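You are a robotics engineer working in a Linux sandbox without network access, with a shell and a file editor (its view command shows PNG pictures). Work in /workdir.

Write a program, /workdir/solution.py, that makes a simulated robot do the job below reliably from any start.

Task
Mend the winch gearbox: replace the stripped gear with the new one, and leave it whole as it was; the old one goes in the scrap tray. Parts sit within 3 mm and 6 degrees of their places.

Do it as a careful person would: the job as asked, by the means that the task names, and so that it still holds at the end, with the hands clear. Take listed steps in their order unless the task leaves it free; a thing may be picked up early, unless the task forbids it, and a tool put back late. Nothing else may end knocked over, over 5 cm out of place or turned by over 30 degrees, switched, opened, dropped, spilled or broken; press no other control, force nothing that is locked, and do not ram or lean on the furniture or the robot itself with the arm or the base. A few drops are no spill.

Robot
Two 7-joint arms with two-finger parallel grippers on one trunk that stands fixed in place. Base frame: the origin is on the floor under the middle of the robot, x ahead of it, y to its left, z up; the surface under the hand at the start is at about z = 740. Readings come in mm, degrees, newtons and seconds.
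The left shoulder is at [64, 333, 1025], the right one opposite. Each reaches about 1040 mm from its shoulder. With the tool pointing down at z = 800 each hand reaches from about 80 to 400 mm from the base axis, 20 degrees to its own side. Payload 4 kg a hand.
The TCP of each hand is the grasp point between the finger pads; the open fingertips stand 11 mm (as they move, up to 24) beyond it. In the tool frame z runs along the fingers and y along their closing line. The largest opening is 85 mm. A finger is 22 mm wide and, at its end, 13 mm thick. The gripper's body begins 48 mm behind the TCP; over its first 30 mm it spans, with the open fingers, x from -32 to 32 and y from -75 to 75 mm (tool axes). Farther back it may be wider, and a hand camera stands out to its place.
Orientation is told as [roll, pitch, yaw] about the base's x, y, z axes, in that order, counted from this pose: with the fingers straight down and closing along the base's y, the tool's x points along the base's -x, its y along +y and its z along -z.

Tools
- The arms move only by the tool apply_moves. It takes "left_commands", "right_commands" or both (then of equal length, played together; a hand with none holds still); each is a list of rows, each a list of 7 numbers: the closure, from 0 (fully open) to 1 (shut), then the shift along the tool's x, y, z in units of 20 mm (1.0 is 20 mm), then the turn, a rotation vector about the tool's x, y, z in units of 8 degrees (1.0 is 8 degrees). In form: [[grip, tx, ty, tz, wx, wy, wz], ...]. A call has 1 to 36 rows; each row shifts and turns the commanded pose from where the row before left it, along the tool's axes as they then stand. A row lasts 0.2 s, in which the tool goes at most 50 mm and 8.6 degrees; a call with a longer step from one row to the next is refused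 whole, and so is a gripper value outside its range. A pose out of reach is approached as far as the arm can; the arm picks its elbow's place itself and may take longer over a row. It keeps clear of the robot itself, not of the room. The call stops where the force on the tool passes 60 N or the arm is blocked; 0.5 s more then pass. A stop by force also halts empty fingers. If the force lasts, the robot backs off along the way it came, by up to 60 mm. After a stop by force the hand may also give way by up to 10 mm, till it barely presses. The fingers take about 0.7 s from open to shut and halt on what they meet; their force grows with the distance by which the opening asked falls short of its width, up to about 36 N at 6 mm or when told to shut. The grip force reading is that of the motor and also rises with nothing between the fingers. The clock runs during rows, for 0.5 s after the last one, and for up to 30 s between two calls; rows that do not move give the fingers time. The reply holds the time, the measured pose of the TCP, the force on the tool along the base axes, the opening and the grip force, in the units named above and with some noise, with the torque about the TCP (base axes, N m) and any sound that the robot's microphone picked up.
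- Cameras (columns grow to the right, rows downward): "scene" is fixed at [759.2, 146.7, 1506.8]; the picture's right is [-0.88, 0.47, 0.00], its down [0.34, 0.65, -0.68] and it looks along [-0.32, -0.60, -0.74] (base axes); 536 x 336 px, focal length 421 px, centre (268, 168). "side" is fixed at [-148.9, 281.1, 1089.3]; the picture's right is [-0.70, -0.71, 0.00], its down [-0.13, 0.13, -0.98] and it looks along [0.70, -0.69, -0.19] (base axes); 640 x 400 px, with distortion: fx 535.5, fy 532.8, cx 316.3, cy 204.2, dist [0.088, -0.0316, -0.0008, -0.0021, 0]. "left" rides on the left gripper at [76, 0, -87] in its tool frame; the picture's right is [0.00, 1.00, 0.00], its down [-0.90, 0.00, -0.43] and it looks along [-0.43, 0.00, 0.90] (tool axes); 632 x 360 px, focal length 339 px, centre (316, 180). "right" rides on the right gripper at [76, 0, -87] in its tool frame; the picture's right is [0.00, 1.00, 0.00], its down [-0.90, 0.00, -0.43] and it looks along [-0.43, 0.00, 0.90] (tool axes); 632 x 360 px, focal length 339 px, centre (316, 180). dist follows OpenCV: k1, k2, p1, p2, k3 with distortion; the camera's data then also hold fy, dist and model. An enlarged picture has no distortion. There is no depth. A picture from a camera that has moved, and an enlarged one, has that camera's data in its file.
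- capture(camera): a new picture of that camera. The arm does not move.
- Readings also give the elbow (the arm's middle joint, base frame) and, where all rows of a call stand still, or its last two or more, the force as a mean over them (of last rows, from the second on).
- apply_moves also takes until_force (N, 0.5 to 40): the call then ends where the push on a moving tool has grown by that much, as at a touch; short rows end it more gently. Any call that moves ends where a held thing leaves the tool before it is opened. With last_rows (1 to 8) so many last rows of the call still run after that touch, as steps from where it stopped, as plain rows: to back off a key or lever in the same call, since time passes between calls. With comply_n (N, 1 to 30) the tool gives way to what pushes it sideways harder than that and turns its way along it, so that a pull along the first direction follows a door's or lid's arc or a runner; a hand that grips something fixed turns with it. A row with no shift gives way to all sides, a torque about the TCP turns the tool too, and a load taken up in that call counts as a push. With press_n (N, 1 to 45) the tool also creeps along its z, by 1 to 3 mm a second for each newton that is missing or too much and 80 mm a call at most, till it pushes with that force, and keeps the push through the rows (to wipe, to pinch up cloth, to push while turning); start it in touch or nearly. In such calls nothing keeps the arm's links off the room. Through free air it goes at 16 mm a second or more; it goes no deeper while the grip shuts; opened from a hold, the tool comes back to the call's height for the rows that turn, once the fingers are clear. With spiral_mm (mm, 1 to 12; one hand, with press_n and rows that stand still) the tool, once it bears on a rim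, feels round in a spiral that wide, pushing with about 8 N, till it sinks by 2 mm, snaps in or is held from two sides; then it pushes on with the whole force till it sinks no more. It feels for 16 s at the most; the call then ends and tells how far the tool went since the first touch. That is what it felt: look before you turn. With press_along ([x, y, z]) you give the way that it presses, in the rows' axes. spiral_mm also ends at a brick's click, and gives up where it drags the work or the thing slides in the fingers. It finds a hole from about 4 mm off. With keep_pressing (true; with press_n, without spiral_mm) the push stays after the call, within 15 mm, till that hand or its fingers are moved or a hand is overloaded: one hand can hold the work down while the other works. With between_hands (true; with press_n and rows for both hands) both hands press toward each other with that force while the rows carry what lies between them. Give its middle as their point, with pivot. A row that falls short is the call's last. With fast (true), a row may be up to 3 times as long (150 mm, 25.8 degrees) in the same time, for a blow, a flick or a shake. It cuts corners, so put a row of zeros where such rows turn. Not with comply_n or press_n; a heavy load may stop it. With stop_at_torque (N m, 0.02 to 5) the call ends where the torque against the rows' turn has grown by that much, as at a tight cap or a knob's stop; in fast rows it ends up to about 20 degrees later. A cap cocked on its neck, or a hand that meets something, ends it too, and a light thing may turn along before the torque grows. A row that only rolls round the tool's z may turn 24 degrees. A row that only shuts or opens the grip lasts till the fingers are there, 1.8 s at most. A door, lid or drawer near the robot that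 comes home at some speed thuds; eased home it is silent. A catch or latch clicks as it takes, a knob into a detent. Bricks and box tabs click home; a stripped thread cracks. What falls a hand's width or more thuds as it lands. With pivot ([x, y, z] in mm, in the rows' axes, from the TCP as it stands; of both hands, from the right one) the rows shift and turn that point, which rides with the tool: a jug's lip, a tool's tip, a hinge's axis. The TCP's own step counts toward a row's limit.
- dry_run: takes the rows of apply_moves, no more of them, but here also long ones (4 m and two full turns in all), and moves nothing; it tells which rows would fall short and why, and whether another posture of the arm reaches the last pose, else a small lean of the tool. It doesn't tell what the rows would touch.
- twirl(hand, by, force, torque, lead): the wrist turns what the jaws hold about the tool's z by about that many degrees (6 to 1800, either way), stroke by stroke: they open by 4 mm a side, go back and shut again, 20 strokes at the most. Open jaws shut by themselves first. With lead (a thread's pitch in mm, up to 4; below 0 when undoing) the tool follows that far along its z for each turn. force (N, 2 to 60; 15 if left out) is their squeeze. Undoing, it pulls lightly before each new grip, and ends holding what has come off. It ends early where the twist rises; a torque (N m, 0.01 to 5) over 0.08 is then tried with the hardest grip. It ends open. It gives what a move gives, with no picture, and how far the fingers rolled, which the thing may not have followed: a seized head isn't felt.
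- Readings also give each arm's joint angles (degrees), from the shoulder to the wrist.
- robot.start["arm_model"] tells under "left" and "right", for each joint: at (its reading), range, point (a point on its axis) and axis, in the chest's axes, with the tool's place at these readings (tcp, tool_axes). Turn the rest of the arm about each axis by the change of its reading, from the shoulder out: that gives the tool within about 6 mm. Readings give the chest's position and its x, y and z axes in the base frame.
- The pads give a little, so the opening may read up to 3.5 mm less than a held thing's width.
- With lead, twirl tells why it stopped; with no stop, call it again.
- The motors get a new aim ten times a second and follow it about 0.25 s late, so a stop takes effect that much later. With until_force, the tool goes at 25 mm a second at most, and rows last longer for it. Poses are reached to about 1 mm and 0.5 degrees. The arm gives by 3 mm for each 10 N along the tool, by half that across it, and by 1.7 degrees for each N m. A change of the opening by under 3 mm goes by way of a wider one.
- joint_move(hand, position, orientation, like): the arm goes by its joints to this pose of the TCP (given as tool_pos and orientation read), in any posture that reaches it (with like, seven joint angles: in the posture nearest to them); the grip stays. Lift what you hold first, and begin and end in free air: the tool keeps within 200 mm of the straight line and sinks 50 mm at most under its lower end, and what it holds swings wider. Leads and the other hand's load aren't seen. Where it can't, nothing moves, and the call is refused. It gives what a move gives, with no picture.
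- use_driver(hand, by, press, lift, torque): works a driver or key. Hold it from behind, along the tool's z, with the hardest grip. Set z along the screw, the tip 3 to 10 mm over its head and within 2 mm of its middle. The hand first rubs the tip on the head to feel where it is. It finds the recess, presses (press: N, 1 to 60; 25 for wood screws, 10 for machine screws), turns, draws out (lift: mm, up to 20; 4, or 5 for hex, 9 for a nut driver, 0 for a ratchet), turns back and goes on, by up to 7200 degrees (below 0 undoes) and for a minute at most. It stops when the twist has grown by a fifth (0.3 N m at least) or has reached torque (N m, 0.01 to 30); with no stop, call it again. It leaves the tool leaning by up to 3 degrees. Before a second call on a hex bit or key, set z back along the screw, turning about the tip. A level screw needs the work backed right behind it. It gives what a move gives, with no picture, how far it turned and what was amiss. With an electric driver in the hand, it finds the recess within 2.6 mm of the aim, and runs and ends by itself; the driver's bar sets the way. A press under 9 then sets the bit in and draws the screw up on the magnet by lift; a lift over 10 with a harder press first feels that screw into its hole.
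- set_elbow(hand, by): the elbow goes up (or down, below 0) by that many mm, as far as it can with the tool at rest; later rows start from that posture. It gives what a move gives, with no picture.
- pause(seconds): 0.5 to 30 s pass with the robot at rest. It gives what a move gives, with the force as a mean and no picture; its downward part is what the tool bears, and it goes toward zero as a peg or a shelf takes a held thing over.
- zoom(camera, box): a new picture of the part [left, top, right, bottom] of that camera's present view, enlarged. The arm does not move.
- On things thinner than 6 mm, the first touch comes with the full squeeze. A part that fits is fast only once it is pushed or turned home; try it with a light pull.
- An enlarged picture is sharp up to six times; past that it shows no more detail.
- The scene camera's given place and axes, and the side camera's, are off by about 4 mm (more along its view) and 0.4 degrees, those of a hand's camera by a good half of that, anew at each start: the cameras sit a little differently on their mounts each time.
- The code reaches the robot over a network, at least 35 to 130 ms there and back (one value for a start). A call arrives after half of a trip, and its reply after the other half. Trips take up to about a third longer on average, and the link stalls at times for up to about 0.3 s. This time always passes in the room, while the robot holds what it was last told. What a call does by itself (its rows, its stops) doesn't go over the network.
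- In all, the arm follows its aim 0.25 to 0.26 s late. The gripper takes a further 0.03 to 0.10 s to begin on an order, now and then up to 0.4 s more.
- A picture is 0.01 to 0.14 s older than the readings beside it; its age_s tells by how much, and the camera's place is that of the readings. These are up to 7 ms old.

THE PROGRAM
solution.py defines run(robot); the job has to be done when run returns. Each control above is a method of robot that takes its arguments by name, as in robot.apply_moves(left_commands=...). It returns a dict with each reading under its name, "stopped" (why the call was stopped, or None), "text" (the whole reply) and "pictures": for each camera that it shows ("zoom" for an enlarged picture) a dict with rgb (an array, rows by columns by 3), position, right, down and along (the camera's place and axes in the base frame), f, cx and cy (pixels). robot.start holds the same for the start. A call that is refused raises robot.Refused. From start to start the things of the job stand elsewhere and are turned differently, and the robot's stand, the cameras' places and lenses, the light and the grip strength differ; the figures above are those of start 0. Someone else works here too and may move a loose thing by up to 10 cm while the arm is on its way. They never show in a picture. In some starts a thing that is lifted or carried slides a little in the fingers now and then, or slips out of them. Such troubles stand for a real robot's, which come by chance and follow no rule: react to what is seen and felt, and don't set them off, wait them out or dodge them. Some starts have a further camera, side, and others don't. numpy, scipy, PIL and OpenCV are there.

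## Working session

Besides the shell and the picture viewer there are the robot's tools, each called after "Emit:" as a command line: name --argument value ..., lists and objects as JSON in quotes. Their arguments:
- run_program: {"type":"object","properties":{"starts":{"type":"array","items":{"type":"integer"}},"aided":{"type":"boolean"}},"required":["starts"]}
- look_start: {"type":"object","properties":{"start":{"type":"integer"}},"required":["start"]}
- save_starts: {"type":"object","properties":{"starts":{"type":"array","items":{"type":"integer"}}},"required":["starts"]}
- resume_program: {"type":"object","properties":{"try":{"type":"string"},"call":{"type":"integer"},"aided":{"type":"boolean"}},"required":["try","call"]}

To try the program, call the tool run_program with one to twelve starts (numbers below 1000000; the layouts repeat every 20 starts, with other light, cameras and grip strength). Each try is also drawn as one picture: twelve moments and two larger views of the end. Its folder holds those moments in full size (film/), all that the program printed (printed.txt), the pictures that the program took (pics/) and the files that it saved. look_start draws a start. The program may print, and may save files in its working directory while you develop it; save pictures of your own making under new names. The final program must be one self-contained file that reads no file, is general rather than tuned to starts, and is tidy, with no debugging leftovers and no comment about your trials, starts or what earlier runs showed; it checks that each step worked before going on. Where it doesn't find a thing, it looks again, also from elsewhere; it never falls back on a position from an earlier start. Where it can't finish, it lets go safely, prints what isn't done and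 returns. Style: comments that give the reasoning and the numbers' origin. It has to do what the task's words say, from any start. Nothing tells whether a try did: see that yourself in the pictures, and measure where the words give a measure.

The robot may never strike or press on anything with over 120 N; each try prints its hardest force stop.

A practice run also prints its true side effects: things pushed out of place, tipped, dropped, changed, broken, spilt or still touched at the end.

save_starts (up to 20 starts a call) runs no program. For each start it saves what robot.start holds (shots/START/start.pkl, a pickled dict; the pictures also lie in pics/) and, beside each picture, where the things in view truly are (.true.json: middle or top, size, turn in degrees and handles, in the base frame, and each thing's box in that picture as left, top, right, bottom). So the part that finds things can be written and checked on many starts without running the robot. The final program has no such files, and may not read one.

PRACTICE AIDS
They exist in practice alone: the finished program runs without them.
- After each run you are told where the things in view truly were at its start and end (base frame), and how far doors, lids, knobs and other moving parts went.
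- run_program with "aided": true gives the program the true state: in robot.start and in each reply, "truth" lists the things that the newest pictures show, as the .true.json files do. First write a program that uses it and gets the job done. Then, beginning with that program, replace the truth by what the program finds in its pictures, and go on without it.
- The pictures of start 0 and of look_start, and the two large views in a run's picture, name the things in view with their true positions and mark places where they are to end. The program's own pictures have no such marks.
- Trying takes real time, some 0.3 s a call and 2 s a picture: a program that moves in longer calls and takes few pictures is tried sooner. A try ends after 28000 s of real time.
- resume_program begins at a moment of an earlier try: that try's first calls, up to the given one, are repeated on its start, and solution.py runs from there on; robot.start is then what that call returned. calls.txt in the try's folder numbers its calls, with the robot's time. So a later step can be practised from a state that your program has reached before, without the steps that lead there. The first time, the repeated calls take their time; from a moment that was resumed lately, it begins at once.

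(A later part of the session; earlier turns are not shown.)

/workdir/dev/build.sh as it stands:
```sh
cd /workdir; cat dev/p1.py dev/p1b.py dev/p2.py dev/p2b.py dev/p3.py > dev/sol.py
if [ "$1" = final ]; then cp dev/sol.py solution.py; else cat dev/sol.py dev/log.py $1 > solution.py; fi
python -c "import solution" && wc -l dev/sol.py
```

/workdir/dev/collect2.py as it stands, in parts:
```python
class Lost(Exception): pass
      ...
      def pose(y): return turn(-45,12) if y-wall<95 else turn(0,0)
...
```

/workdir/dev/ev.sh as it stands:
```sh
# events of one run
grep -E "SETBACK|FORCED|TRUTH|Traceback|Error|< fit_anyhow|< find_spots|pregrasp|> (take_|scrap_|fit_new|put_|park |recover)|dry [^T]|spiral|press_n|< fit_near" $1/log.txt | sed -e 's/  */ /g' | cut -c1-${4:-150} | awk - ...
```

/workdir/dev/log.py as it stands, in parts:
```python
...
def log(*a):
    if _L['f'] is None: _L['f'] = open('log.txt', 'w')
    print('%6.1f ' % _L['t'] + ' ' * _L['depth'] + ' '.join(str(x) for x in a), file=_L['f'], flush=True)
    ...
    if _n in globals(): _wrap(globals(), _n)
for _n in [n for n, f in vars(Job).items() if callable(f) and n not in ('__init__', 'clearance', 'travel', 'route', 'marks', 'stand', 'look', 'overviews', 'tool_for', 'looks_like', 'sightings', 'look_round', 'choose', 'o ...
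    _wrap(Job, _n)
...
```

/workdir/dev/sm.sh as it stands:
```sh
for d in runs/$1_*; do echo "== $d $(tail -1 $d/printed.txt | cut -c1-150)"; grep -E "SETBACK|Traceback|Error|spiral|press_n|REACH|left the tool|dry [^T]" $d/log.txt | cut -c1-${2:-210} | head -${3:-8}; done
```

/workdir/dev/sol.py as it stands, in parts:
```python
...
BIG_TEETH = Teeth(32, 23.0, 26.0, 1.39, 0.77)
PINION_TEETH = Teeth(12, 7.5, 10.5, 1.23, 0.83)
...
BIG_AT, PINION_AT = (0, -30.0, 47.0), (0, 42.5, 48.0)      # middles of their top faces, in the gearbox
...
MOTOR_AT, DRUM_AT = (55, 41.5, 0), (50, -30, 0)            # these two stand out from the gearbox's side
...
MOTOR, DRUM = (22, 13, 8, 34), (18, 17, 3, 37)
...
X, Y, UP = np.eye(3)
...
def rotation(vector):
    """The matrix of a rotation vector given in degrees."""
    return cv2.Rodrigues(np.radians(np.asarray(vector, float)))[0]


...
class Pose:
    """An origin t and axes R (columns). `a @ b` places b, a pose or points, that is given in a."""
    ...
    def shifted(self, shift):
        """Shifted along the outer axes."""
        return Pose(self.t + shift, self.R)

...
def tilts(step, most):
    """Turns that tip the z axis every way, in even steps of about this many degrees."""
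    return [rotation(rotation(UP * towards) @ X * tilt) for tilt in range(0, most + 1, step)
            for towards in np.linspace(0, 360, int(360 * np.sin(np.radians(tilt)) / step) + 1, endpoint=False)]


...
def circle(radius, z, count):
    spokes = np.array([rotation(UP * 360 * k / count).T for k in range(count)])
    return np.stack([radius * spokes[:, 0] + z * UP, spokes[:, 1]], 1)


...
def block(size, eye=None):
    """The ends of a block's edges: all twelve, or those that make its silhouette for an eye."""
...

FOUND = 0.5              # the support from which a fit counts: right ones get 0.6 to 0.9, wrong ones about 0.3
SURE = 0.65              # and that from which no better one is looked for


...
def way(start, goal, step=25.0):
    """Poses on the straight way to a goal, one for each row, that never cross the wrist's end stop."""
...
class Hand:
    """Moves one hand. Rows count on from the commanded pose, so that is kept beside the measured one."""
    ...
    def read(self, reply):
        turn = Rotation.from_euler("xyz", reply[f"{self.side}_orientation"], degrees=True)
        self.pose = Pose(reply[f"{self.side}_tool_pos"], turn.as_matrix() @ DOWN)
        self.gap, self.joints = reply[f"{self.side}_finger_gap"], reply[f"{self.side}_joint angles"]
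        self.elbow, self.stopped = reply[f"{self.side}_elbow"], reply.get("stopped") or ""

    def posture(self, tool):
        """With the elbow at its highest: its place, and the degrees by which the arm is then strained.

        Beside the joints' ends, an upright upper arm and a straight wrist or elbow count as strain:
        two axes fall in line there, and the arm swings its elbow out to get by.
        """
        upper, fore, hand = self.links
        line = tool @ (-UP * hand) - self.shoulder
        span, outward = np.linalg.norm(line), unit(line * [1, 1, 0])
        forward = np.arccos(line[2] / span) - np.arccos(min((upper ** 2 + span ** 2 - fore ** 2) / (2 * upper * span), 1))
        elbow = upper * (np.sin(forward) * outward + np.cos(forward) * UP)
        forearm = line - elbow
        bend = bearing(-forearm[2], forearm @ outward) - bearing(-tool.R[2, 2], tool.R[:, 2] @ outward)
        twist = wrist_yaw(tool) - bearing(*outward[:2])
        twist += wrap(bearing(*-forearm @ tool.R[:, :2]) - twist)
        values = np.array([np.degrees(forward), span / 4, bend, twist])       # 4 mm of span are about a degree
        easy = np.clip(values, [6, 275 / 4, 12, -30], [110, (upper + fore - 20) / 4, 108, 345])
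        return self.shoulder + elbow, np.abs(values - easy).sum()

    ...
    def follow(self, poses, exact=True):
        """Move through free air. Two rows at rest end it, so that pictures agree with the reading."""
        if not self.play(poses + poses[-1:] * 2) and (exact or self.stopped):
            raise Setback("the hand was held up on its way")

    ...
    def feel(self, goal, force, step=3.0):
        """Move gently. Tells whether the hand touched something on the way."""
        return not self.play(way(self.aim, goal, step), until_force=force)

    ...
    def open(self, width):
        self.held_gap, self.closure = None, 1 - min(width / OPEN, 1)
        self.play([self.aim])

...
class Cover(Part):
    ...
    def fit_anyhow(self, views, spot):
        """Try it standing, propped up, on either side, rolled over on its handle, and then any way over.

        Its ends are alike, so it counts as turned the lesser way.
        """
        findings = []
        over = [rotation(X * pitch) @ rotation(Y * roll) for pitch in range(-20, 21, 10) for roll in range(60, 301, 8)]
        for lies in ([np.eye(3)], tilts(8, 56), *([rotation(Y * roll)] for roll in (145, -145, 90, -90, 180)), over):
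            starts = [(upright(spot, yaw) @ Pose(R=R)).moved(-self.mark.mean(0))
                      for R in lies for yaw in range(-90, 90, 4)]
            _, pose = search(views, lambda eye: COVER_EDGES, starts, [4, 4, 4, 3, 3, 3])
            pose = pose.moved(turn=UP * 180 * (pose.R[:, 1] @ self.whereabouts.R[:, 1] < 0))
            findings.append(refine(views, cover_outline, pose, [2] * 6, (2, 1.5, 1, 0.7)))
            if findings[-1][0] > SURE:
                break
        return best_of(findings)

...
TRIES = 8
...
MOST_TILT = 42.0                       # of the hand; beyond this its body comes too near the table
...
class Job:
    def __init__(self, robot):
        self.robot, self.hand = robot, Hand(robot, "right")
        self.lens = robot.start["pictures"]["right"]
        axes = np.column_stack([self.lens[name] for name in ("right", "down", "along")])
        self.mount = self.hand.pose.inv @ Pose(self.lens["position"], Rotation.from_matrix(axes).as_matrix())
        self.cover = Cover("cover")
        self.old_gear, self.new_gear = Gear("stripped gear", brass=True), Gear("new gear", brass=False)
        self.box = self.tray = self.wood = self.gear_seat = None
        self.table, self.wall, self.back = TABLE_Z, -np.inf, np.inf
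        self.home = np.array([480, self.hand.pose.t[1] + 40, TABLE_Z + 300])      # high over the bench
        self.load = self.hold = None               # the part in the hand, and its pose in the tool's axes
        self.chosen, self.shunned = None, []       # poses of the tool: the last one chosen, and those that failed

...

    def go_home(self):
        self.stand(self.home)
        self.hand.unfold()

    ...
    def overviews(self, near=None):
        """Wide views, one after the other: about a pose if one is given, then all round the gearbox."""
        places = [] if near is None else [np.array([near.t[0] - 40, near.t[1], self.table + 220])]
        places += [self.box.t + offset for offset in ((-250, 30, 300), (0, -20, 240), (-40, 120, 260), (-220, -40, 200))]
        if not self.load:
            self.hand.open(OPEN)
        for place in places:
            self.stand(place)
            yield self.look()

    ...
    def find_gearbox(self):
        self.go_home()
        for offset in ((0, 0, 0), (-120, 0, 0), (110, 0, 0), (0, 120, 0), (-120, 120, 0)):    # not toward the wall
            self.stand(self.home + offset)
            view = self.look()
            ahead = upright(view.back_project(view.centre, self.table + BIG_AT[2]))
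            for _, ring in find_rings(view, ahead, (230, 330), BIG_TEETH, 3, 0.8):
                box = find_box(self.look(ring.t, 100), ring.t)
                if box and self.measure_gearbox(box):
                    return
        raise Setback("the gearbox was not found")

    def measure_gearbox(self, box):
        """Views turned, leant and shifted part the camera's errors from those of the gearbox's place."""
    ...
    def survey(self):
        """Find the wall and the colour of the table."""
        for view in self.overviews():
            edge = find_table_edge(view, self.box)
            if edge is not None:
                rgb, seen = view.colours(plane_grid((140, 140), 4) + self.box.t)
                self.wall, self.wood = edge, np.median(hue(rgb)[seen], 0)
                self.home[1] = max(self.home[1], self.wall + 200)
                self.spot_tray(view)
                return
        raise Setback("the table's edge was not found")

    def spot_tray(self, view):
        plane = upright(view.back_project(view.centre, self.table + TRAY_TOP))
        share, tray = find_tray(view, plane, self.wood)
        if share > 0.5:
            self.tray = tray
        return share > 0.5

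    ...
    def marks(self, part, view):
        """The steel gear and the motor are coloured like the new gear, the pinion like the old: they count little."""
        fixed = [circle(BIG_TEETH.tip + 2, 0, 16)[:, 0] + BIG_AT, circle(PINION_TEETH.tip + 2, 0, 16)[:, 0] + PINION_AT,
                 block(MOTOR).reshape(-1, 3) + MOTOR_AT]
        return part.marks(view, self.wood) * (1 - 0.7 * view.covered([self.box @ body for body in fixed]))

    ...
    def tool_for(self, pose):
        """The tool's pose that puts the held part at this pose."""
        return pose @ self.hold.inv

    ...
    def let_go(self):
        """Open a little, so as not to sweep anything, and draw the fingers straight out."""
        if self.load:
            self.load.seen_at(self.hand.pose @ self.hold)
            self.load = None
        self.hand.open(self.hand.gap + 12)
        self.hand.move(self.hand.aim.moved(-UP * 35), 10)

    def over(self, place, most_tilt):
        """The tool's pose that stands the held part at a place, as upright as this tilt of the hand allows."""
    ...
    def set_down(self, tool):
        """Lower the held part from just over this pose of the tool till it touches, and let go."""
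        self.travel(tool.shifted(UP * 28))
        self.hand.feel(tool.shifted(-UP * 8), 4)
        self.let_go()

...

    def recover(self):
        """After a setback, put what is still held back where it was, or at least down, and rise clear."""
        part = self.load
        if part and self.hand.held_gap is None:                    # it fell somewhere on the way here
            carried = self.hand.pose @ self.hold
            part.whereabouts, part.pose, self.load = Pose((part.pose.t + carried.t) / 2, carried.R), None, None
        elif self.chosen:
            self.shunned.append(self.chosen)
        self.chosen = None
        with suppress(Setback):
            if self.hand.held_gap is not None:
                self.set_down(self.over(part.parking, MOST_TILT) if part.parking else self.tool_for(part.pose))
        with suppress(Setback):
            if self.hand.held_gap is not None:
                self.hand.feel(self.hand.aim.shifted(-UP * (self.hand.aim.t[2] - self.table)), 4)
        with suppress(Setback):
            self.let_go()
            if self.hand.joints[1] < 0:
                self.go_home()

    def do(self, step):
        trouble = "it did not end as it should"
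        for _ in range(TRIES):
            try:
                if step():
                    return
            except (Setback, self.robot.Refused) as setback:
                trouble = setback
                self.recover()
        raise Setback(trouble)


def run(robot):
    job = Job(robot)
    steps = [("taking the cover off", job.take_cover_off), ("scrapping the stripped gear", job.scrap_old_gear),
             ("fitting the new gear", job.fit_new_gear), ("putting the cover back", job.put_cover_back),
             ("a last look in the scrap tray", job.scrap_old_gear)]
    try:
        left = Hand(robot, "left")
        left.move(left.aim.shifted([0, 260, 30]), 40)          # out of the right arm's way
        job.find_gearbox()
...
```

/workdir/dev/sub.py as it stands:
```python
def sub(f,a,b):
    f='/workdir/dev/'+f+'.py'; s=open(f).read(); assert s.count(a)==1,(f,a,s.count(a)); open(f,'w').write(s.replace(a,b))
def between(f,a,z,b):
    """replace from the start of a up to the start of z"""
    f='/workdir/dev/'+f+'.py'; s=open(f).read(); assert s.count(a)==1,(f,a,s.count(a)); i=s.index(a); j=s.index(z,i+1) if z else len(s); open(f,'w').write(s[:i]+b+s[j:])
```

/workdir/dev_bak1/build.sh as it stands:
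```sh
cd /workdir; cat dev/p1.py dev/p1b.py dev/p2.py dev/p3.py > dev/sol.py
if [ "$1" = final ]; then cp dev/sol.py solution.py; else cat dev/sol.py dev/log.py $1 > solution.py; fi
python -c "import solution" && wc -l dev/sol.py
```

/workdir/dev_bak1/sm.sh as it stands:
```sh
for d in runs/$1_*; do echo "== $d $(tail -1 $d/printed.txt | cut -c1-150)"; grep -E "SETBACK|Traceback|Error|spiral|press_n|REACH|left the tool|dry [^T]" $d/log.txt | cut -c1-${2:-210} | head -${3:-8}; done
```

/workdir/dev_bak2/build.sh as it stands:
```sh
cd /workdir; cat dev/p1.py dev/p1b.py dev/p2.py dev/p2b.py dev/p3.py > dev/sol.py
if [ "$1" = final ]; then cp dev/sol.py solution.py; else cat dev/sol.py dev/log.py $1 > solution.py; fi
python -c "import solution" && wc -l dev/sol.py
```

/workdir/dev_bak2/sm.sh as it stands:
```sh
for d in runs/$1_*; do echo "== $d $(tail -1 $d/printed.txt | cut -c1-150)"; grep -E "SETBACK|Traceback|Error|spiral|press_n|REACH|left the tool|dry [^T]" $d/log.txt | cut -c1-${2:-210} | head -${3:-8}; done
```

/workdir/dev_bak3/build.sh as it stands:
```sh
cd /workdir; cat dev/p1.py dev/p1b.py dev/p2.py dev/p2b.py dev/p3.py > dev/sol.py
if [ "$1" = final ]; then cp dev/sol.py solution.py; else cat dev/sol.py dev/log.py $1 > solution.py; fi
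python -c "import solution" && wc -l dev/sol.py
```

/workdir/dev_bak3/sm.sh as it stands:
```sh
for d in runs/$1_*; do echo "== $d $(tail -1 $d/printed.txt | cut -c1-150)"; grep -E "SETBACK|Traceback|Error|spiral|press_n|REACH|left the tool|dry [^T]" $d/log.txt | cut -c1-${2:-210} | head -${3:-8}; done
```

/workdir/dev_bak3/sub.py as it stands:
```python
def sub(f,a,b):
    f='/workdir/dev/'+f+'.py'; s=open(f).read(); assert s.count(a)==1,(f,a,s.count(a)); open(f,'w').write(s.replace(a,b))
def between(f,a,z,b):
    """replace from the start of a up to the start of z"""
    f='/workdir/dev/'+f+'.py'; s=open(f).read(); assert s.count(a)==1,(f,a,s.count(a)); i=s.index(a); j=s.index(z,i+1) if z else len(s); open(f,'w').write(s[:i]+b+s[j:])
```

```bash
cd /workdir/dev; python - <<'P'
from sub import *
sub('p1b','''FOUND = 0.5              # the support from which a fit counts: right ones get 0.6 to 0.9, wrong ones about 0.3
SURE = 0.65              # and that from which no better one is looked for
''','''FOUND = 0.5              # a fit counts if half its outline has an edge on it; chance edges give a third at most
SURE = 0.62              # shade and glare hide up to a third of the edges, so past this no better fit is sought
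''')
sub('p2','''        forward = np.arccos(line[2] / span) - np.arccos(min((upper ** 2 + span ** 2 - fore ** 2) / (2 * upper * span), 1))
''','''        cosine = (upper ** 2 + span ** 2 - fore ** 2) / (2 * upper * span)
        forward = np.arccos(line[2] / span) - np.arccos(min(cosine, 1))       # of the upper arm, from upright
''')
sub('p2b','''        for lies in ([np.eye(3)], tilts(8, 56), *([rotation(Y * roll)] for roll in (145, -145, 90, -90, 180)), over):
''','''        rolled = [[rotation(Y * roll)] for roll in (145, -145, 90, -90, 180)]
        for lies in ([np.eye(3)], tilts(8, 56), *rolled, over):
''')
sub('p3','''        places = [] if near is None else [np.array([near.t[0] - 40, near.t[1], self.table + 220])]
        places += [self.box.t + offset for offset in ((-250, 30, 300), (0, -20, 240), (-40, 120, 260), (-220, -40, 200))]
''','''        places = [] if near is None else [np.array([near.t[0] - 40, near.t[1], self.table + 220])]
        places += list(self.box.t + [(-250, 30, 300), (0, -20, 240), (-40, 120, 260), (-220, -40, 200)])
''')
sub('p3','''        fixed = [circle(BIG_TEETH.tip + 2, 0, 16)[:, 0] + BIG_AT, circle(PINION_TEETH.tip + 2, 0, 16)[:, 0] + PINION_AT,
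                 block(MOTOR).reshape(-1, 3) + MOTOR_AT]
''','''        fixed = [circle(BIG_TEETH.tip + 2, 0, 16)[:, 0] + BIG_AT, block(MOTOR).reshape(-1, 3) + MOTOR_AT,
                 circle(PINION_TEETH.tip + 2, 0, 16)[:, 0] + PINION_AT]
''')
sub('p3','''                if box and self.measure_gearbox(box):
                    return
''','''                if box and self.measure_gearbox(box):
                    return True
''')
sub('p3','''                self.spot_tray(view)
                return
''','''                self.spot_tray(view)
                return True
''')
between('p3','    def recover(self):',None,'''    def recover(self):
        """After a setback, put what is still held on its parking place, or back, or at least down, and rise clear."""
        part, troubles = self.load, (Setback, self.robot.Refused)
        if part and self.hand.held_gap is None:                    # it fell somewhere on the way here
            carried = self.hand.pose @ self.hold
            part.whereabouts, part.pose, self.load = Pose((part.pose.t + carried.t) / 2, carried.R), None, None
        elif self.chosen:
            self.shunned.append(self.chosen)
        self.chosen = None
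        with suppress(*troubles):
            if self.hand.held_gap is not None:
                self.set_down(self.over(part.parking, MOST_TILT) if part.parking else self.tool_for(part.pose))
        with suppress(*troubles):
            if self.hand.held_gap is not None:
                self.hand.feel(self.hand.aim.shifted(-UP * (self.hand.aim.t[2] - self.table)), 4)
        with suppress(*troubles):
            self.let_go()
            if self.hand.joints[1] < 0:
                self.go_home()

    def attempt(self, step):
        """Repeat a step till it sees its work done. Returns None then, and else the last trouble."""
        trouble = "it did not end as it should"
        for _ in range(TRIES):
            try:
                if step():
                    return None
            except (Setback, self.robot.Refused) as setback:
                trouble = str(setback)
                self.recover()
        return trouble


def run(robot):
    job = Job(robot)
    steps = [("making room for the right arm", job.make_room),
             ("finding the gearbox", job.find_gearbox),
             ("finding the wall", job.survey),
             ("taking the cover off", job.take_cover_off),
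             ("scrapping the stripped gear", job.scrap_old_gear),
             ("fitting the new gear", job.fit_new_gear),
             ("putting the cover back", job.put_cover_back),
             ("a last look in the scrap tray", job.scrap_old_gear)]
    for done, (_, step) in enumerate(steps):
        trouble = job.attempt(step)
        if trouble:
            print(f"Stopped, as {trouble}. Not done:", ", ".join(name for name, _ in steps[done:]))
            return
    print("The gearbox is mended.")
''')
sub('p3','''    def go_home(self):
''','''    def make_room(self):
        """The left hand starts over the bench; it goes aside and stays there."""
        goal = Pose(self.robot.start["left_tool_pos"] + np.array([0, 260, 30]), self.left.aim.R)
        self.left.follow(way(self.left.aim, goal, 40), exact=False)
        return True

    def go_home(self):
''')
sub('p3','''        self.robot, self.hand = robot, Hand(robot, "right")
''','''        self.robot, self.hand, self.left = robot, Hand(robot, "right"), Hand(robot, "left")
''')
sub('log',"'over', 'do', ","'over', 'attempt', ")
P
cd ..; bash dev/build.sh
```

```text
1264 dev/sol.py
```

Emit:
run_program --starts '[500,501,502,503,504,505,508,509,510,512,513,515]' --aided true

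```text
start 500: the program ran to its end; ended at 229 s after 125 calls; force stops 0; side effects: none; picture: runs/025_start500/film.png
truly, at the start (base frame, mm): new gear middle [376.0, -359.0, 751.0], turned 163.0 degrees; gearbox cover middle [538.0, -442.0, 800.0], turned -90.0 degrees; stripped gear middle [538.0, -428.0, 790.0], turned -90.0 degrees; scrap tray top [353.0, -488.0, 744.0], turned 45.0 degrees; folded orange t-shirt middle [405.0, -202.0, 771.0], turned -89.0 degrees; folded orange t-shirt middle [408.0, -198.0, 750.0], turned -91.0 degrees; microfiber cloth middle [594.0, -54.0, 759.0]; scrap tray middle [353.0, -488.0, 751.0], turned 45.0 degrees; scrap cup middle [758.0, -38.0, 770.0], turned -100.0 degrees
truly, at the end (base frame, mm): new gear middle [538.0, -428.0, 790.0], turned 158.0 degrees; gearbox cover middle [538.0, -442.0, 800.0], turned -90.0 degrees; stripped gear middle [353.0, -490.0, 755.0], turned -86.0 degrees; scrap tray top [353.0, -488.0, 744.0], turned 45.0 degrees; scrap tray middle [353.0, -488.0, 751.0], turned 45.0 degrees; folded orange t-shirt middle [405.0, -202.0, 771.0], turned -89.0 degrees; folded orange t-shirt middle [408.0, -198.0, 750.0], turned -91.0 degrees; microfiber cloth middle [594.0, -54.0, 759.0]
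The gearbox is mended.

start 501: the program ran to its end; ended at 231 s after 123 calls; force stops 0; side effects: none; picture: runs/025_start501/film.png
truly, at the start (base frame, mm): new gear middle [532.0, -450.0, 751.0], turned -6.0 degrees; gearbox cover middle [638.0, -442.0, 800.0], turned -90.0 degrees; stripped gear middle [638.0, -428.0, 790.0], turned -90.0 degrees; scrap tray top [422.0, -430.0, 744.0], turned -95.0 degrees; scrap tray middle [422.0, -430.0, 751.0], turned -95.0 degrees; folded orange t-shirt middle [505.0, -202.0, 771.0], turned -89.0 degrees; folded orange t-shirt middle [508.0, -198.0, 750.0], turned -91.0 degrees; microfiber cloth middle [694.0, -54.0, 759.0]
truly, at the end (base frame, mm): new gear middle [638.0, -428.0, 790.0], turned -7.0 degrees; gearbox cover middle [638.0, -442.0, 800.0], turned -90.0 degrees; stripped gear middle [420.0, -431.0, 755.0], turned -86.0 degrees; scrap tray top [422.0, -430.0, 744.0], turned -95.0 degrees; scrap tray middle [422.0, -430.0, 751.0], turned -95.0 degrees; folded orange t-shirt middle [505.0, -202.0, 771.0], turned -89.0 degrees; folded orange t-shirt middle [508.0, -198.0, 750.0], turned -91.0 degrees
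The gearbox is mended.

start 502: the program ran to its end; ended at 250 s after 125 calls; force stops 0; side effects: none; picture: runs/025_start502/film.png
truly, at the start (base frame, mm): new gear middle [528.0, -438.0, 751.0], turned 50.0 degrees; gearbox cover middle [638.0, -492.0, 800.0], turned -90.0 degrees; stripped gear middle [638.0, -478.0, 790.0], turned -90.0 degrees; scrap tray top [470.0, -534.0, 744.0], turned 2.0 degrees; folded orange t-shirt middle [505.0, -252.0, 771.0], turned -89.0 degrees; folded orange t-shirt middle [508.0, -248.0, 750.0], turned -91.0 degrees; microfiber cloth middle [694.0, -104.0, 759.0]; scrap tray middle [470.0, -534.0, 751.0], turned 2.0 degrees
truly, at the end (base frame, mm): new gear middle [638.0, -478.0, 790.0], turned 50.0 degrees; gearbox cover middle [638.0, -492.0, 800.0], turned -90.0 degrees; stripped gear middle [469.0, -538.0, 755.0], turned -86.0 degrees; scrap tray top [470.0, -534.0, 744.0], turned 2.0 degrees; scrap tray middle [470.0, -534.0, 751.0], turned 2.0 degrees; folded orange t-shirt middle [505.0, -252.0, 771.0], turned -89.0 degrees; folded orange t-shirt middle [508.0, -248.0, 750.0], turned -91.0 degrees
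The gearbox is mended.

start 503: the program ran to its end; ended at 241 s after 132 calls; force stops 0; side effects: none; picture: runs/025_start503/film.png
truly, at the start (base frame, mm): new gear middle [533.0, -263.0, 751.0], turned 163.0 degrees; gearbox cover middle [638.0, -342.0, 800.0], turned -90.0 degrees; stripped gear middle [638.0, -328.0, 790.0], turned -90.0 degrees; scrap tray top [468.0, -396.0, 744.0], turned -92.0 degrees; folded orange t-shirt middle [505.0, -102.0, 771.0], turned -89.0 degrees; folded orange t-shirt middle [508.0, -98.0, 750.0], turned -91.0 degrees; scrap tray middle [468.0, -396.0, 751.0], turned -92.0 degrees; microfiber cloth middle [694.0, 46.0, 759.0]
truly, at the end (base frame, mm): new gear middle [638.0, -329.0, 790.0], turned 156.0 degrees; gearbox cover middle [638.0, -343.0, 800.0], turned -90.0 degrees; stripped gear middle [463.0, -396.0, 755.0], turned -86.0 degrees; scrap tray top [468.0, -396.0, 744.0], turned -92.0 degrees; scrap tray middle [468.0, -396.0, 751.0], turned -92.0 degrees; folded orange t-shirt middle [505.0, -102.0, 771.0], turned -89.0 degrees; folded orange t-shirt middle [508.0, -98.0, 750.0], turned -91.0 degrees
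The gearbox is mended.

start 504: the program ran to its end; ended at 218 s after 123 calls; force stops 0; side effects: none; picture: runs/025_start504/film.png
truly, at the start (base frame, mm): new gear middle [434.0, -418.0, 751.0], turned -95.0 degrees; gearbox cover middle [538.0, -492.0, 800.0], turned -90.0 degrees; stripped gear middle [538.0, -478.0, 790.0], turned -90.0 degrees; scrap tray top [399.0, -545.0, 744.0], turned -95.0 degrees; scrap tray middle [399.0, -545.0, 751.0], turned -95.0 degrees; folded orange t-shirt middle [405.0, -252.0, 771.0], turned -89.0 degrees; folded orange t-shirt middle [408.0, -248.0, 750.0], turned -91.0 degrees; microfiber cloth middle [594.0, -104.0, 759.0]; gearbox leaflet middle [797.0, -376.0, 873.0], turned -92.0 degrees
truly, at the end (base frame, mm): new gear middle [538.0, -478.0, 790.0], turned -104.0 degrees; gearbox cover middle [538.0, -492.0, 800.0], turned -90.0 degrees; stripped gear middle [397.0, -545.0, 755.0], turned -86.0 degrees; scrap tray top [399.0, -545.0, 744.0], turned -95.0 degrees; scrap tray middle [399.0, -545.0, 751.0], turned -95.0 degrees; folded orange t-shirt middle [405.0, -252.0, 771.0], turned -89.0 degrees; folded orange t-shirt middle [408.0, -248.0, 750.0], turned -91.0 degrees
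The gearbox is mended.

start 505: the program ran to its end; ended at 224 s after 123 calls; force stops 0; side effects: none; picture: runs/025_start505/film.png
truly, at the start (base frame, mm): new gear middle [542.0, -444.0, 751.0], turned -84.0 degrees; gearbox cover middle [688.0, -492.0, 800.0], turned -90.0 degrees; stripped gear middle [688.0, -478.0, 790.0], turned -90.0 degrees; scrap tray top [527.0, -547.0, 744.0], turned 118.0 degrees; scrap tray middle [527.0, -547.0, 751.0], turned 118.0 degrees; folded orange t-shirt middle [555.0, -252.0, 771.0], turned -89.0 degrees; folded orange t-shirt middle [558.0, -248.0, 750.0], turned -91.0 degrees
truly, at the end (base frame, mm): new gear middle [688.0, -478.0, 790.0], turned -90.0 degrees; gearbox cover middle [688.0, -492.0, 800.0], turned -90.0 degrees; stripped gear middle [525.0, -547.0, 755.0], turned -86.0 degrees; scrap tray top [527.0, -547.0, 744.0], turned 118.0 degrees; scrap tray middle [527.0, -547.0, 751.0], turned 118.0 degrees; folded orange t-shirt middle [555.0, -252.0, 771.0], turned -89.0 degrees; folded orange t-shirt middle [558.0, -248.0, 750.0], turned -91.0 degrees
The gearbox is mended.

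start 508: the program ran to its end; ended at 291 s after 153 calls; force stops 0; side effects: none; picture: runs/025_start508/film.png
truly, at the start (base frame, mm): new gear middle [411.0, -405.0, 751.0], turned -16.0 degrees; gearbox cover middle [588.0, -442.0, 800.0], turned -90.0 degrees; stripped gear middle [588.0, -428.0, 790.0], turned -90.0 degrees; scrap tray top [441.0, -495.0, 744.0], turned -84.0 degrees; microfiber cloth middle [644.0, -54.0, 759.0]; folded orange t-shirt middle [455.0, -202.0, 771.0], turned -89.0 degrees; folded orange t-shirt middle [458.0, -198.0, 750.0], turned -91.0 degrees; scrap tray middle [441.0, -495.0, 751.0], turned -84.0 degrees; scrap cup middle [808.0, -38.0, 770.0], turned -100.0 degrees
truly, at the end (base frame, mm): new gear middle [588.0, -429.0, 790.0], turned -23.0 degrees; gearbox cover middle [588.0, -443.0, 800.0], turned -90.0 degrees; stripped gear middle [440.0, -496.0, 755.0], turned -86.0 degrees; scrap tray top [441.0, -495.0, 744.0], turned -84.0 degrees; scrap tray middle [441.0, -495.0, 751.0], turned -84.0 degrees; folded orange t-shirt middle [455.0, -202.0, 771.0], turned -89.0 degrees; folded orange t-shirt middle [458.0, -198.0, 750.0], turned -91.0 degrees; cloth tray middle [673.0, 483.0, 752.0], turned -90.0 degrees
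The gearbox is mended.

start 509: the program ran to its end; ended at 286 s after 159 calls; force stops 0; side effects: none; picture: runs/025_start509/film.png
truly, at the start (base frame, mm): new gear middle [462.0, -326.0, 751.0], turned 176.0 degrees; gearbox cover middle [538.0, -342.0, 800.0], turned -90.0 degrees; stripped gear middle [538.0, -328.0, 790.0], turned -90.0 degrees; scrap tray top [332.0, -319.0, 744.0], turned -121.0 degrees; folded orange t-shirt middle [405.0, -102.0, 771.0], turned -89.0 degrees; folded orange t-shirt middle [408.0, -98.0, 750.0], turned -91.0 degrees; scrap tray middle [332.0, -319.0, 751.0], turned -121.0 degrees; microfiber cloth middle [594.0, 46.0, 759.0]
truly, at the end (base frame, mm): new gear middle [538.0, -328.0, 790.0], turned 173.0 degrees; gearbox cover middle [538.0, -342.0, 800.0], turned -90.0 degrees; stripped gear middle [329.0, -319.0, 755.0], turned -86.0 degrees; scrap tray top [332.0, -319.0, 744.0], turned -121.0 degrees; scrap tray middle [332.0, -319.0, 751.0], turned -121.0 degrees; folded orange t-shirt middle [405.0, -102.0, 771.0], turned -89.0 degrees; folded orange t-shirt middle [408.0, -98.0, 750.0], turned -91.0 degrees; microfiber cloth middle [594.0, 46.0, 759.0]
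The gearbox is mended.

start 510: the program ran to its end; ended at 251 s after 135 calls; force stops 0; side effects: none; picture: runs/025_start510/film.png
truly, at the start (base frame, mm): new gear middle [347.0, -343.0, 751.0], turned -23.0 degrees; gearbox cover middle [588.0, -342.0, 800.0], turned -90.0 degrees; stripped gear middle [588.0, -328.0, 790.0], turned -90.0 degrees; scrap tray top [463.0, -319.0, 744.0], turned -177.0 degrees; folded orange t-shirt middle [455.0, -102.0, 771.0], turned -89.0 degrees; folded orange t-shirt middle [458.0, -98.0, 750.0], turned -91.0 degrees; microfiber cloth middle [644.0, 46.0, 759.0]; scrap tray middle [463.0, -319.0, 751.0], turned -177.0 degrees
truly, at the end (base frame, mm): new gear middle [588.0, -329.0, 790.0], turned -21.0 degrees; gearbox cover middle [588.0, -342.0, 800.0], turned -90.0 degrees; stripped gear middle [461.0, -320.0, 755.0], turned -86.0 degrees; scrap tray top [463.0, -319.0, 744.0], turned -177.0 degrees; scrap tray middle [463.0, -319.0, 751.0], turned -177.0 degrees; folded orange t-shirt middle [455.0, -102.0, 771.0], turned -89.0 degrees; folded orange t-shirt middle [458.0, -98.0, 750.0], turned -91.0 degrees; microfiber cloth middle [644.0, 46.0, 759.0]; gearbox leaflet middle [841.0, -211.0, 873.0], turned -86.0 degrees
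The gearbox is mended.

start 512: the program ran to its end; ended at 228 s after 125 calls; force stops 0; side effects: none; picture: runs/025_start512/film.png
truly, at the start (base frame, mm): new gear middle [734.0, -514.0, 751.0], turned -86.0 degrees; gearbox cover middle [638.0, -442.0, 800.0], turned -90.0 degrees; stripped gear middle [638.0, -428.0, 790.0], turned -90.0 degrees; scrap tray top [498.0, -434.0, 744.0], turned -30.0 degrees; scrap tray middle [498.0, -434.0, 751.0], turned -30.0 degrees; folded orange t-shirt middle [505.0, -202.0, 771.0], turned -89.0 degrees; microfiber cloth middle [694.0, -54.0, 759.0]; folded orange t-shirt middle [508.0, -198.0, 750.0], turned -91.0 degrees; scrap cup middle [858.0, -38.0, 770.0], turned -100.0 degrees
truly, at the end (base frame, mm): new gear middle [638.0, -428.0, 790.0], turned -62.0 degrees; gearbox cover middle [638.0, -442.0, 800.0], turned -90.0 degrees; stripped gear middle [497.0, -436.0, 755.0], turned -86.0 degrees; scrap tray top [498.0, -434.0, 744.0], turned -30.0 degrees; scrap tray middle [498.0, -434.0, 751.0], turned -30.0 degrees; folded orange t-shirt middle [505.0, -202.0, 771.0], turned -89.0 degrees; folded orange t-shirt middle [508.0, -198.0, 750.0], turned -91.0 degrees
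The gearbox is mended.

start 513: the program ran to its end; ended at 288 s after 155 calls; force stops 0; side effects: none; picture: runs/025_start513/film.png
truly, at the start (base frame, mm): new gear middle [570.0, -308.0, 751.0], turned 178.0 degrees; gearbox cover middle [688.0, -392.0, 800.0], turned -90.0 degrees; stripped gear middle [688.0, -378.0, 790.0], turned -90.0 degrees; scrap tray top [547.0, -435.0, 744.0], turned -68.0 degrees; folded orange t-shirt middle [555.0, -152.0, 771.0], turned -89.0 degrees; folded orange t-shirt middle [558.0, -148.0, 750.0], turned -91.0 degrees; scrap tray middle [547.0, -435.0, 751.0], turned -68.0 degrees
truly, at the end (base frame, mm): new gear middle [688.0, -378.0, 790.0], turned 164.0 degrees; gearbox cover middle [688.0, -392.0, 800.0], turned -90.0 degrees; stripped gear middle [545.0, -438.0, 755.0], turned -86.0 degrees; scrap tray top [547.0, -435.0, 744.0], turned -68.0 degrees; scrap tray middle [547.0, -435.0, 751.0], turned -68.0 degrees; folded orange t-shirt middle [555.0, -152.0, 771.0], turned -89.0 degrees; folded orange t-shirt middle [558.0, -148.0, 750.0], turned -91.0 degrees
The gearbox is mended.

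start 515: the program ran to its end; ended at 304 s after 166 calls; force stops 0; side effects: none; picture: runs/025_start515/film.png
truly, at the start (base frame, mm): new gear middle [379.0, -260.0, 751.0], turned -176.0 degrees; gearbox cover middle [538.0, -342.0, 800.0], turned -90.0 degrees; stripped gear middle [538.0, -328.0, 790.0], turned -90.0 degrees; scrap tray top [364.0, -393.0, 744.0], turned -77.0 degrees; folded orange t-shirt middle [405.0, -102.0, 771.0], turned -89.0 degrees; scrap tray middle [364.0, -393.0, 751.0], turned -77.0 degrees; folded orange t-shirt middle [408.0, -98.0, 750.0], turned -91.0 degrees; microfiber cloth middle [594.0, 46.0, 759.0]
truly, at the end (base frame, mm): new gear middle [538.0, -328.0, 790.0], turned 173.0 degrees; gearbox cover middle [538.0, -342.0, 800.0], turned -90.0 degrees; stripped gear middle [362.0, -394.0, 755.0], turned -86.0 degrees; scrap tray top [364.0, -393.0, 744.0], turned -77.0 degrees; scrap tray middle [364.0, -393.0, 751.0], turned -77.0 degrees; folded orange t-shirt middle [405.0, -102.0, 771.0], turned -89.0 degrees; folded orange t-shirt middle [408.0, -98.0, 750.0], turned -91.0 degrees; microfiber cloth middle [594.0, 46.0, 759.0]
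The gearbox is mended.
```

```bash
cd /workdir; bash dev/sm.sh 025 170 30 | grep -v set_elbow | sed -e 's/  */ /g'; cat > dev/st.py <<'P'
import re,glob,sys,numpy as np
for d in sorted(glob.glob('runs/%s_*'%sys.argv[1])):
    s=open(d+'/log.txt').read()
    m=[int(x) for x in re.findall(r'elb (-?\d+)/',s)]
    F=[np.linalg.norm(eval(x)) for x in re.findall(r' F (\[.*?\])',s)]
    near=re.findall(r'< fit_near \((\S+?),',s); pre=re.findall(r'pregrasp \((\S+?),',s); cal=re.findall(r'calibrate \S+ \((\S+?),',s)
    print(d[-9:],'elb',min(m),'Fmax %.0f'%max(F),'cal',*cal,'near',*near,'pre',*pre,'anyhow',s.count('> fit_anyhow'))
P
python dev/st.py 025
```

```text
== runs/025_start500 The gearbox is mended.
== runs/025_start501 The gearbox is mended.
== runs/025_start502 The gearbox is mended.
 190.1 #94 3 {'press_n': 8, 'spiral_mm': 3} [636.7, -478.5, 813.4] [0.1, -1.5, -3.6] F [1.1, -0.4, 0.5] gap 17.8 elb 310/87 J2,53,34,74,-32,61,-148 stopped in row 3 (r
== runs/025_start503 The gearbox is mended.
 15.5 #7 17 [646.4, -331.2, 900.2] [-6.2, 10.4, -26.6] F [0.4, -0.2, -0.7] gap 85.2 elb inf/141 J22,77,102,49,-80,118,-175 REACH an: row 12 (row 12: joint 6, 7 at i
 183.1 #99 3 {'press_n': 8, 'spiral_mm': 3} [638.6, -329.1, 813.1] [0.7, -1.1, -4.1] F [-0.3, 0.2, 1.2] gap 17.0 elb 248/97 J18,52,35,78,-32,60,-161 stopped in row 3 (
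== runs/025_start504 The gearbox is mended.
== runs/025_start505 The gearbox is mended.
== runs/025_start508 The gearbox is mended.
 189.5 #95 3 {'press_n': 8, 'spiral_mm': 3} [586.7, -429.0, 815.3] [0.9, 0.5, -2.7] F [-0.2, 0.1, 0.3] gap 16.6 elb 284/87 J6,47,31,85,-28,56,-150 stopped in row 3 (ri
 219.8 SETBACK the fingers did not shut on the part
== runs/025_start509 The gearbox is mended.
 221.6 #121 17 [555.6, -302.6, 866.2] [0.2, 0.2, 0.0] F [-0.6, 0.4, 1.2] gap 0.0 elb 281/113 J29,41,43,92,-31,59,-157 stopped in row 13 (right hand): the held thing le
 221.6 SETBACK the part slipped out of the fingers
 270.8 #150 3 {'press_n': 8, 'spiral_mm': 3} [539.4, -342.4, 833.6] [-0.1, 0.4, -0.2] F [-0.3, -0.6, 0.8] gap 36.0 elb 255/106 J22,41,38,98,-31,52,-152 stopped in row 
== runs/025_start510 The gearbox is mended.
== runs/025_start512 The gearbox is mended.
== runs/025_start513 The gearbox is mended.
 164.5 SETBACK the fingers did not shut on the part
 227.5 #122 3 {'press_n': 8, 'spiral_mm': 3} [686.4, -377.8, 812.6] [-0.2, -1.3, 6.0] F [1.0, -0.9, 1.3] gap 16.7 elb 243/68 J8,56,27,64,-25,64,-155 stopped in row 3 (
== runs/025_start515 The gearbox is mended.
 178.2 SETBACK the fingers did not shut on the part
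_start500 elb 185 Fmax 3 cal 0.72 near pre 0.74 0.77 0.93 0.88 anyhow 1
_start501 elb 274 Fmax 2 cal 0.69 near pre 0.70 0.78 0.91 0.87 anyhow 1
_start502 elb 257 Fmax 4 cal 0.70 near pre 0.76 0.76 0.92 0.70 anyhow 1
_start503 elb 160 Fmax 3 cal 0.73 near pre 0.79 0.76 0.93 0.89 anyhow 1
_start504 elb 245 Fmax 3 cal 0.73 near pre 0.78 0.75 0.92 0.82 anyhow 1
_start505 elb 233 Fmax 2 cal 0.75 near pre 0.78 0.77 0.90 0.87 anyhow 1
_start508 elb 247 Fmax 3 cal 0.72 near pre 0.73 0.76 0.91 0.81 0.70 anyhow 2
_start509 elb 178 Fmax 3 cal 0.68 near pre 0.77 0.76 0.89 0.85 0.88 anyhow 2
_start510 elb 175 Fmax 3 cal 0.69 near pre 0.76 0.75 0.92 0.90 anyhow 1
_start512 elb 200 Fmax 4 cal 0.68 near pre 0.73 0.75 0.91 0.68 anyhow 1
_start513 elb 186 Fmax 4 cal 0.72 near pre 0.70 0.77 0.91 0.91 0.88 anyhow 2
_start515 elb 159 Fmax 3 cal 0.74 near pre 0.81 0.77 0.91 0.91 0.88 anyhow 2
```

```bash
cd /workdir; head -22 runs/025_start503/log.txt | sed -e 's/  */ /g' | cut -c1-200; for s in 508 513 515; do echo; grep -B7 -A3 "did not shut" runs/025_start$s/log.txt | sed -e 's/  */ /g' | cut -c1-150;  awk '/did not shut/{f=1} f&&/TRUTH/{print;exit}' runs/025_start$s/log.txt; done
```

```text
 0.0 TRUTH new gear [533.0, -263.0, 751.0] yaw 163.0 tilt 0
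 0.0 TRUTH gearbox cover [638.0, -342.0, 800.0] yaw -90.0 tilt 0
 0.0 TRUTH stripped gear [638.0, -328.0, 790.0] yaw -90.0 tilt 0
 0.0 TRUTH scrap tray [468.0, -396.0, 751.0] yaw -92.0 tilt 0
 0.0 > make_room
 2.4 #1 0 [257.6, -380.5, 1004.9] [0.0, 0.0, 0.0] F [-0.1, 0.1, 0.4] gap 85.2 
 2.4 < make_room True cpu 0.0
 2.4 > find_gearbox
 2.4 > go_home
 4.4 #2 set_elbow {'hand': 'right', 'by': 100} [257.5, -380.6, 1004.8] [0.0, 0.0, 0.0] F [-0.3, 0.7, -0.4] gap 85.2 REACH an: row 1 
 8.8 #3 16 [479.6, -340.8, 1041.4] [0.0, 0.0, 0.0] F [0.1, -0.8, 0.4] gap 85.2 
 10.8 #4 7 [479.6, -340.8, 1041.5] [0.0, 0.0, 0.0] F [-0.4, -0.6, 0.2] gap 85.2 
 10.8 look v01 (360, 632) <[ 479.6 -340.8 1041.5] y-0.0 t0.0>
 10.8 look v02 (360, 632) <[ 479.6 -340.8 1041.5] y-0.0 t0.0>
 10.8 < find_box v02 <[ 639.2 -339.2 740. ] y0.0 t0.0> cpu 0.3
 10.8 > measure_gearbox <[ 639.2 -339.2 740. ] y0.0 t0.0>
 15.5 #7 17 [646.4, -331.2, 900.2] [-6.2, 10.4, -26.6] F [0.4, -0.2, -0.7] gap 85.2 elb inf/141 J22,77,102,49,-80,118,-175 REACH an: row 12 (row 12: joint 6, 7 at its end (1 is at the shoulder); short
 15.5 look v03 (360, 632) <[ 646.4 -331.2 900.2] y-26.0 t12.1>
 16.5 #9 set_elbow {'hand': 'right', 'by': 100} [646.4, -331.3, 899.9] [-6.0, 10.4, -26.6] F [0.0, -0.1, -0.1] gap 85.2 elb inf/142 J22,77,102,49,-80,118,-175 REACH an: row 1 
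 20.7 #10 18 [642.3, -329.1, 910.9] [0.2, 0.1, 44.8] F [0.0, 0.7, -0.2] gap 85.2 elb inf/193 J31,66,87,69,-66,96,-97 
 20.7 look v04 (360, 632) <[ 642.3 -329.1 910.9] y44.8 t0.2>
 22.8 #12 set_elbow {'hand': 'right', 'by': 100} [642.5, -329.2, 911.0] [0.2, 0.0, 44.8] F [-0.2, 1.0, -0.6] gap 85.2 elb inf/129 J24,51,54,68,-40,79,-110 

 214.6 #109 10 [661.2, -278.7, 839.3] [-0.2, -0.1, 0.1] F [-0.6, -0.1, 0.3] gap 46.8 elb 375/92 J22,54,37,68,-31,68,-165 
 214.6 look v32 (360, 632) <[ 661.2 -278.7 839.3] y0.1 t0.2>
 214.6 < pregrasp (0.81,<[ 659.7 -276.8 739.6] y0.3 t0.2>)
 216.2 TRUTH gearbox cover [699.0, -315.0, 762.0] yaw -84.0 tilt 0
 216.2 #111 5 [661.1, -278.2, 815.8] [0.0, 0.4, 0.1] F [0.1, -0.8, 0.2] gap 46.8 elb 377/94 J22,56,36,69,-32,66,-165 
 218.4 #112 8 {'until_force': 5} [660.6, -278.0, 794.8] [0.0, 0.4, 0.1] F [-0.5, 0.5, -0.1] gap 46.8 elb 377/93 J21,57,35,70,-33,63,-164 
 219.8 #113 1 [660.8, -278.1, 795.2] [0.0, 0.4, 0.1] F [-0.3, 0.3, 0.7] gap 0.0 elb 377/93 J21,57,35,70,-33,63,-164 
 219.8 SETBACK the fingers did not shut on the part
 219.8 > recover
 219.8 > let_go
 220.9 #114 1 [660.8, -278.1, 795.2] [0.0, 0.4, 0.1] F [0.3, -0.2, 1.3] gap 12.2 elb 377/93 J21,57,35,70,-33,63,-164 
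 266.5      TRUTH gearbox cover [699.0, -316.0, 785.0] yaw -84.0 tilt 0

 159.4 #86 12 [567.9, -307.6, 819.3] [0.0, -0.4, 1.0] F [-0.1, -0.1, 0.0] gap 30.2 elb 304/90 J21,43,30,93,-26,51,-160 
 159.4 look v26 (360, 632) <[ 567.9 -307.6 819.3] y1.0 t0.4>
 159.4 < pregrasp (0.91,<[ 569.7 -307.4 739.7] y0.9 t0.2>)
 161.1 TRUTH new gear [492.0, -324.0, 751.0] yaw 175.0 tilt 0
 161.1 #88 5 [568.4, -306.8, 795.5] [-0.1, 0.0, 1.3] F [0.5, -0.2, -0.9] gap 30.2 elb 303/87 J20,46,29,93,-28,48,-158 
 163.3 #89 8 {'until_force': 5} [568.9, -306.9, 774.5] [-0.1, 0.0, 1.3] F [0.6, -0.8, -0.6] gap 29.5 elb 303/87 J20,48,28,94,-29,46,-158 
 164.5 #90 1 [568.9, -306.9, 774.5] [-0.1, 0.0, 1.3] F [0.4, 0.2, 0.0] gap 0.0 elb 303/87 J20,48,28,94,-29,46,-158 
 164.5 SETBACK the fingers did not shut on the part
 164.5 > recover
 164.5 > let_go
 165.5 #91 1 [568.9, -306.9, 774.5] [-0.1, 0.0, 1.3] F [0.4, 0.7, -0.4] gap 11.8 elb 303/87 J20,48,28,94,-29,46,-158 
 215.1      TRUTH new gear [491.0, -323.0, 774.0] yaw 175.0 tilt 0

 173.0 #93 12 [378.6, -260.2, 820.8] [-0.2, 0.2, -6.5] F [-0.5, -0.5, -0.2] gap 30.6 elb 327/134 J50,32,52,128,-42,39,-154 
 173.0 look v26 (360, 632) <[ 378.6 -260.2 820.8] y-6.5 t0.3>
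 173.0 < pregrasp (0.91,<[ 378.4 -260.1 739.9] y-6.7 t0.1>)
 174.8 TRUTH new gear [473.0, -270.0, 751.0] yaw 180.0 tilt 0
 174.8 #95 5 [378.8, -260.6, 797.2] [-0.2, 0.2, -6.5] F [0.5, -1.1, -0.1] gap 30.6 elb 328/131 J47,35,48,129,-47,36,-150 
 177.0 #96 8 {'until_force': 5} [378.3, -259.6, 774.8] [-0.2, 0.2, -6.5] F [-0.1, -0.1, 0.2] gap 30.6 elb 332/129 J44,38,44,130,-52,32,-146 
 178.2 #97 1 [378.2, -259.6, 774.8] [-0.2, 0.2, -6.5] F [-0.6, 0.1, 0.0] gap 0.0 elb 332/129 J44,38,44,130,-52,32,-145 
 178.2 SETBACK the fingers did not shut on the part
 178.2 > recover
 178.2 > let_go
 179.2 #98 1 [378.2, -259.6, 774.8] [-0.2, 0.2, -6.5] F [0.2, -0.1, 0.0] gap 12.3 elb 332/129 J44,38,44,130,-52,32,-145 
 234.7      TRUTH new gear [473.0, -269.0, 774.0] yaw 180.0 tilt 0
```

```bash
cd /workdir; grep -l "did not go home" runs/01[5-9]*/log.txt runs/02*/log.txt; grep -h "spiral_mm" runs/019*/log.txt runs/02*/log.txt | sed -e 's/.*stopped in row . (right hand)://' | cut -c1-60 | sort | uniq -c; echo inserts; cat runs/019*/log.txt runs/02*/log.txt | grep -c "> insert"; echo twists;  cat runs/019*/log.txt runs/02*/log.txt | grep -c "'press_n': 5"; grep -h -B4 -A3 "spiral_mm" runs/025_start50[28]/log.txt | sed -e 's/  */ /g' | cut -c1-520
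```

```text
     12  it sank and bears again, or is held from two sides; the com
inserts
73
twists
0
 182.8 #92 3 [638.1, -476.3, 838.7] [-0.1, -0.3, -3.6] F [-1.1, -0.4, -0.2] gap 17.8 elb 312/86 J2,52,35,70,-30,66,-150 
 184.7 TRUTH new gear [639.0, -476.0, 809.0] yaw 49.0 tilt 1
 184.7 #93 14 {'until_force': 5} [638.5, -476.3, 832.4] [-0.2, -0.6, -3.6] F [-1.2, -0.8, 0.4] gap 17.8 elb 312/86 J3,53,35,71,-30,64,-150 stopped in row 6 (right hand): the force on the tool changed by as much as was asked; the commanded pose now lies on the row's lin 
 190.1 TRUTH new gear [638.0, -478.0, 790.0] yaw 50.0 tilt 3
 190.1 #94 3 {'press_n': 8, 'spiral_mm': 3} [636.7, -478.5, 813.4] [0.1, -1.5, -3.6] F [1.1, -0.4, 0.5] gap 17.8 elb 310/87 J2,53,34,74,-32,61,-148 stopped in row 3 (right hand): it sank and bears again, or is held from two sides; the commanded pose is now the measured one e first touch: [-1.5, -2.0, -18.8] chest position: [-0.0, 0.2, 1024.7] chest axes: [[1.0, 0.0, 0.0], [0.0, 1.0, 0.0], [0.0, 0.0, 1.0]] stopped in row 3 (right hand): it sank and bears again, or is held from two sides; the commanded pose is now th
 190.1 > let_go
 191.1 #95 1 [636.7, -478.5, 813.3] [0.1, -1.5, -3.6] F [0.0, 0.1, -0.2] gap 30.4 elb 310/87 J2,53,34,74,-32,61,-148 
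 193.0 #96 6 [636.1, -477.9, 849.1] [0.1, -1.5, -3.6] F [0.3, 0.0, -0.7] gap 30.4 elb 311/85 J2,51,35,72,-30,65,-149 
--
 176.0 #93 3 [584.7, -427.5, 840.3] [0.4, -0.2, -3.5] F [0.4, 0.2, 0.0] gap 17.2 elb 288/85 J8,45,32,86,-27,57,-152 
 177.8 TRUTH new gear [586.0, -429.0, 809.0] yaw -22.0 tilt 2
 177.8 #94 14 {'until_force': 5} [584.6, -428.6, 834.1] [0.4, -0.2, -3.5] F [0.3, -0.7, -0.6] gap 17.2 elb 285/84 J7,45,32,86,-27,57,-151 stopped in row 6 (right hand): the force on the tool changed by as much as was asked; the commanded pose now lies on the row's lin 
 189.5 TRUTH new gear [588.0, -429.0, 790.0] yaw -23.0 tilt 1
 189.5 #95 3 {'press_n': 8, 'spiral_mm': 3} [586.7, -429.0, 815.3] [0.9, 0.5, -2.7] F [-0.2, 0.1, 0.3] gap 16.6 elb 284/87 J6,47,31,85,-28,56,-150 stopped in row 3 (right hand): it sank and bears again, or is held from two sides; the commanded pose is now the measured one st touch: [0.5, -0.6, -0.1] chest position: [-0.2, 0.1, 1024.6] chest axes: [[1.0, -0.0001, 0.0], [0.0001, 1.0, 0.0], [0.0, 0.0, 1.0]] stopped in row 3 (right hand): it sank and bears again, or is held from two sides; the commanded pose is now the
 189.5 > let_go
 190.5 #96 1 [587.7, -429.6, 815.2] [0.9, 0.5, -2.6] F [0.2, -0.2, -0.3] gap 28.9 elb 281/83 J6,48,31,85,-28,56,-150 
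 192.3 #97 6 [587.5, -429.8, 849.9] [0.9, 0.5, -2.6] F [-0.3, 0.0, 0.8] gap 28.9 elb 285/85 J7,45,33,84,-27,60,-151 
```

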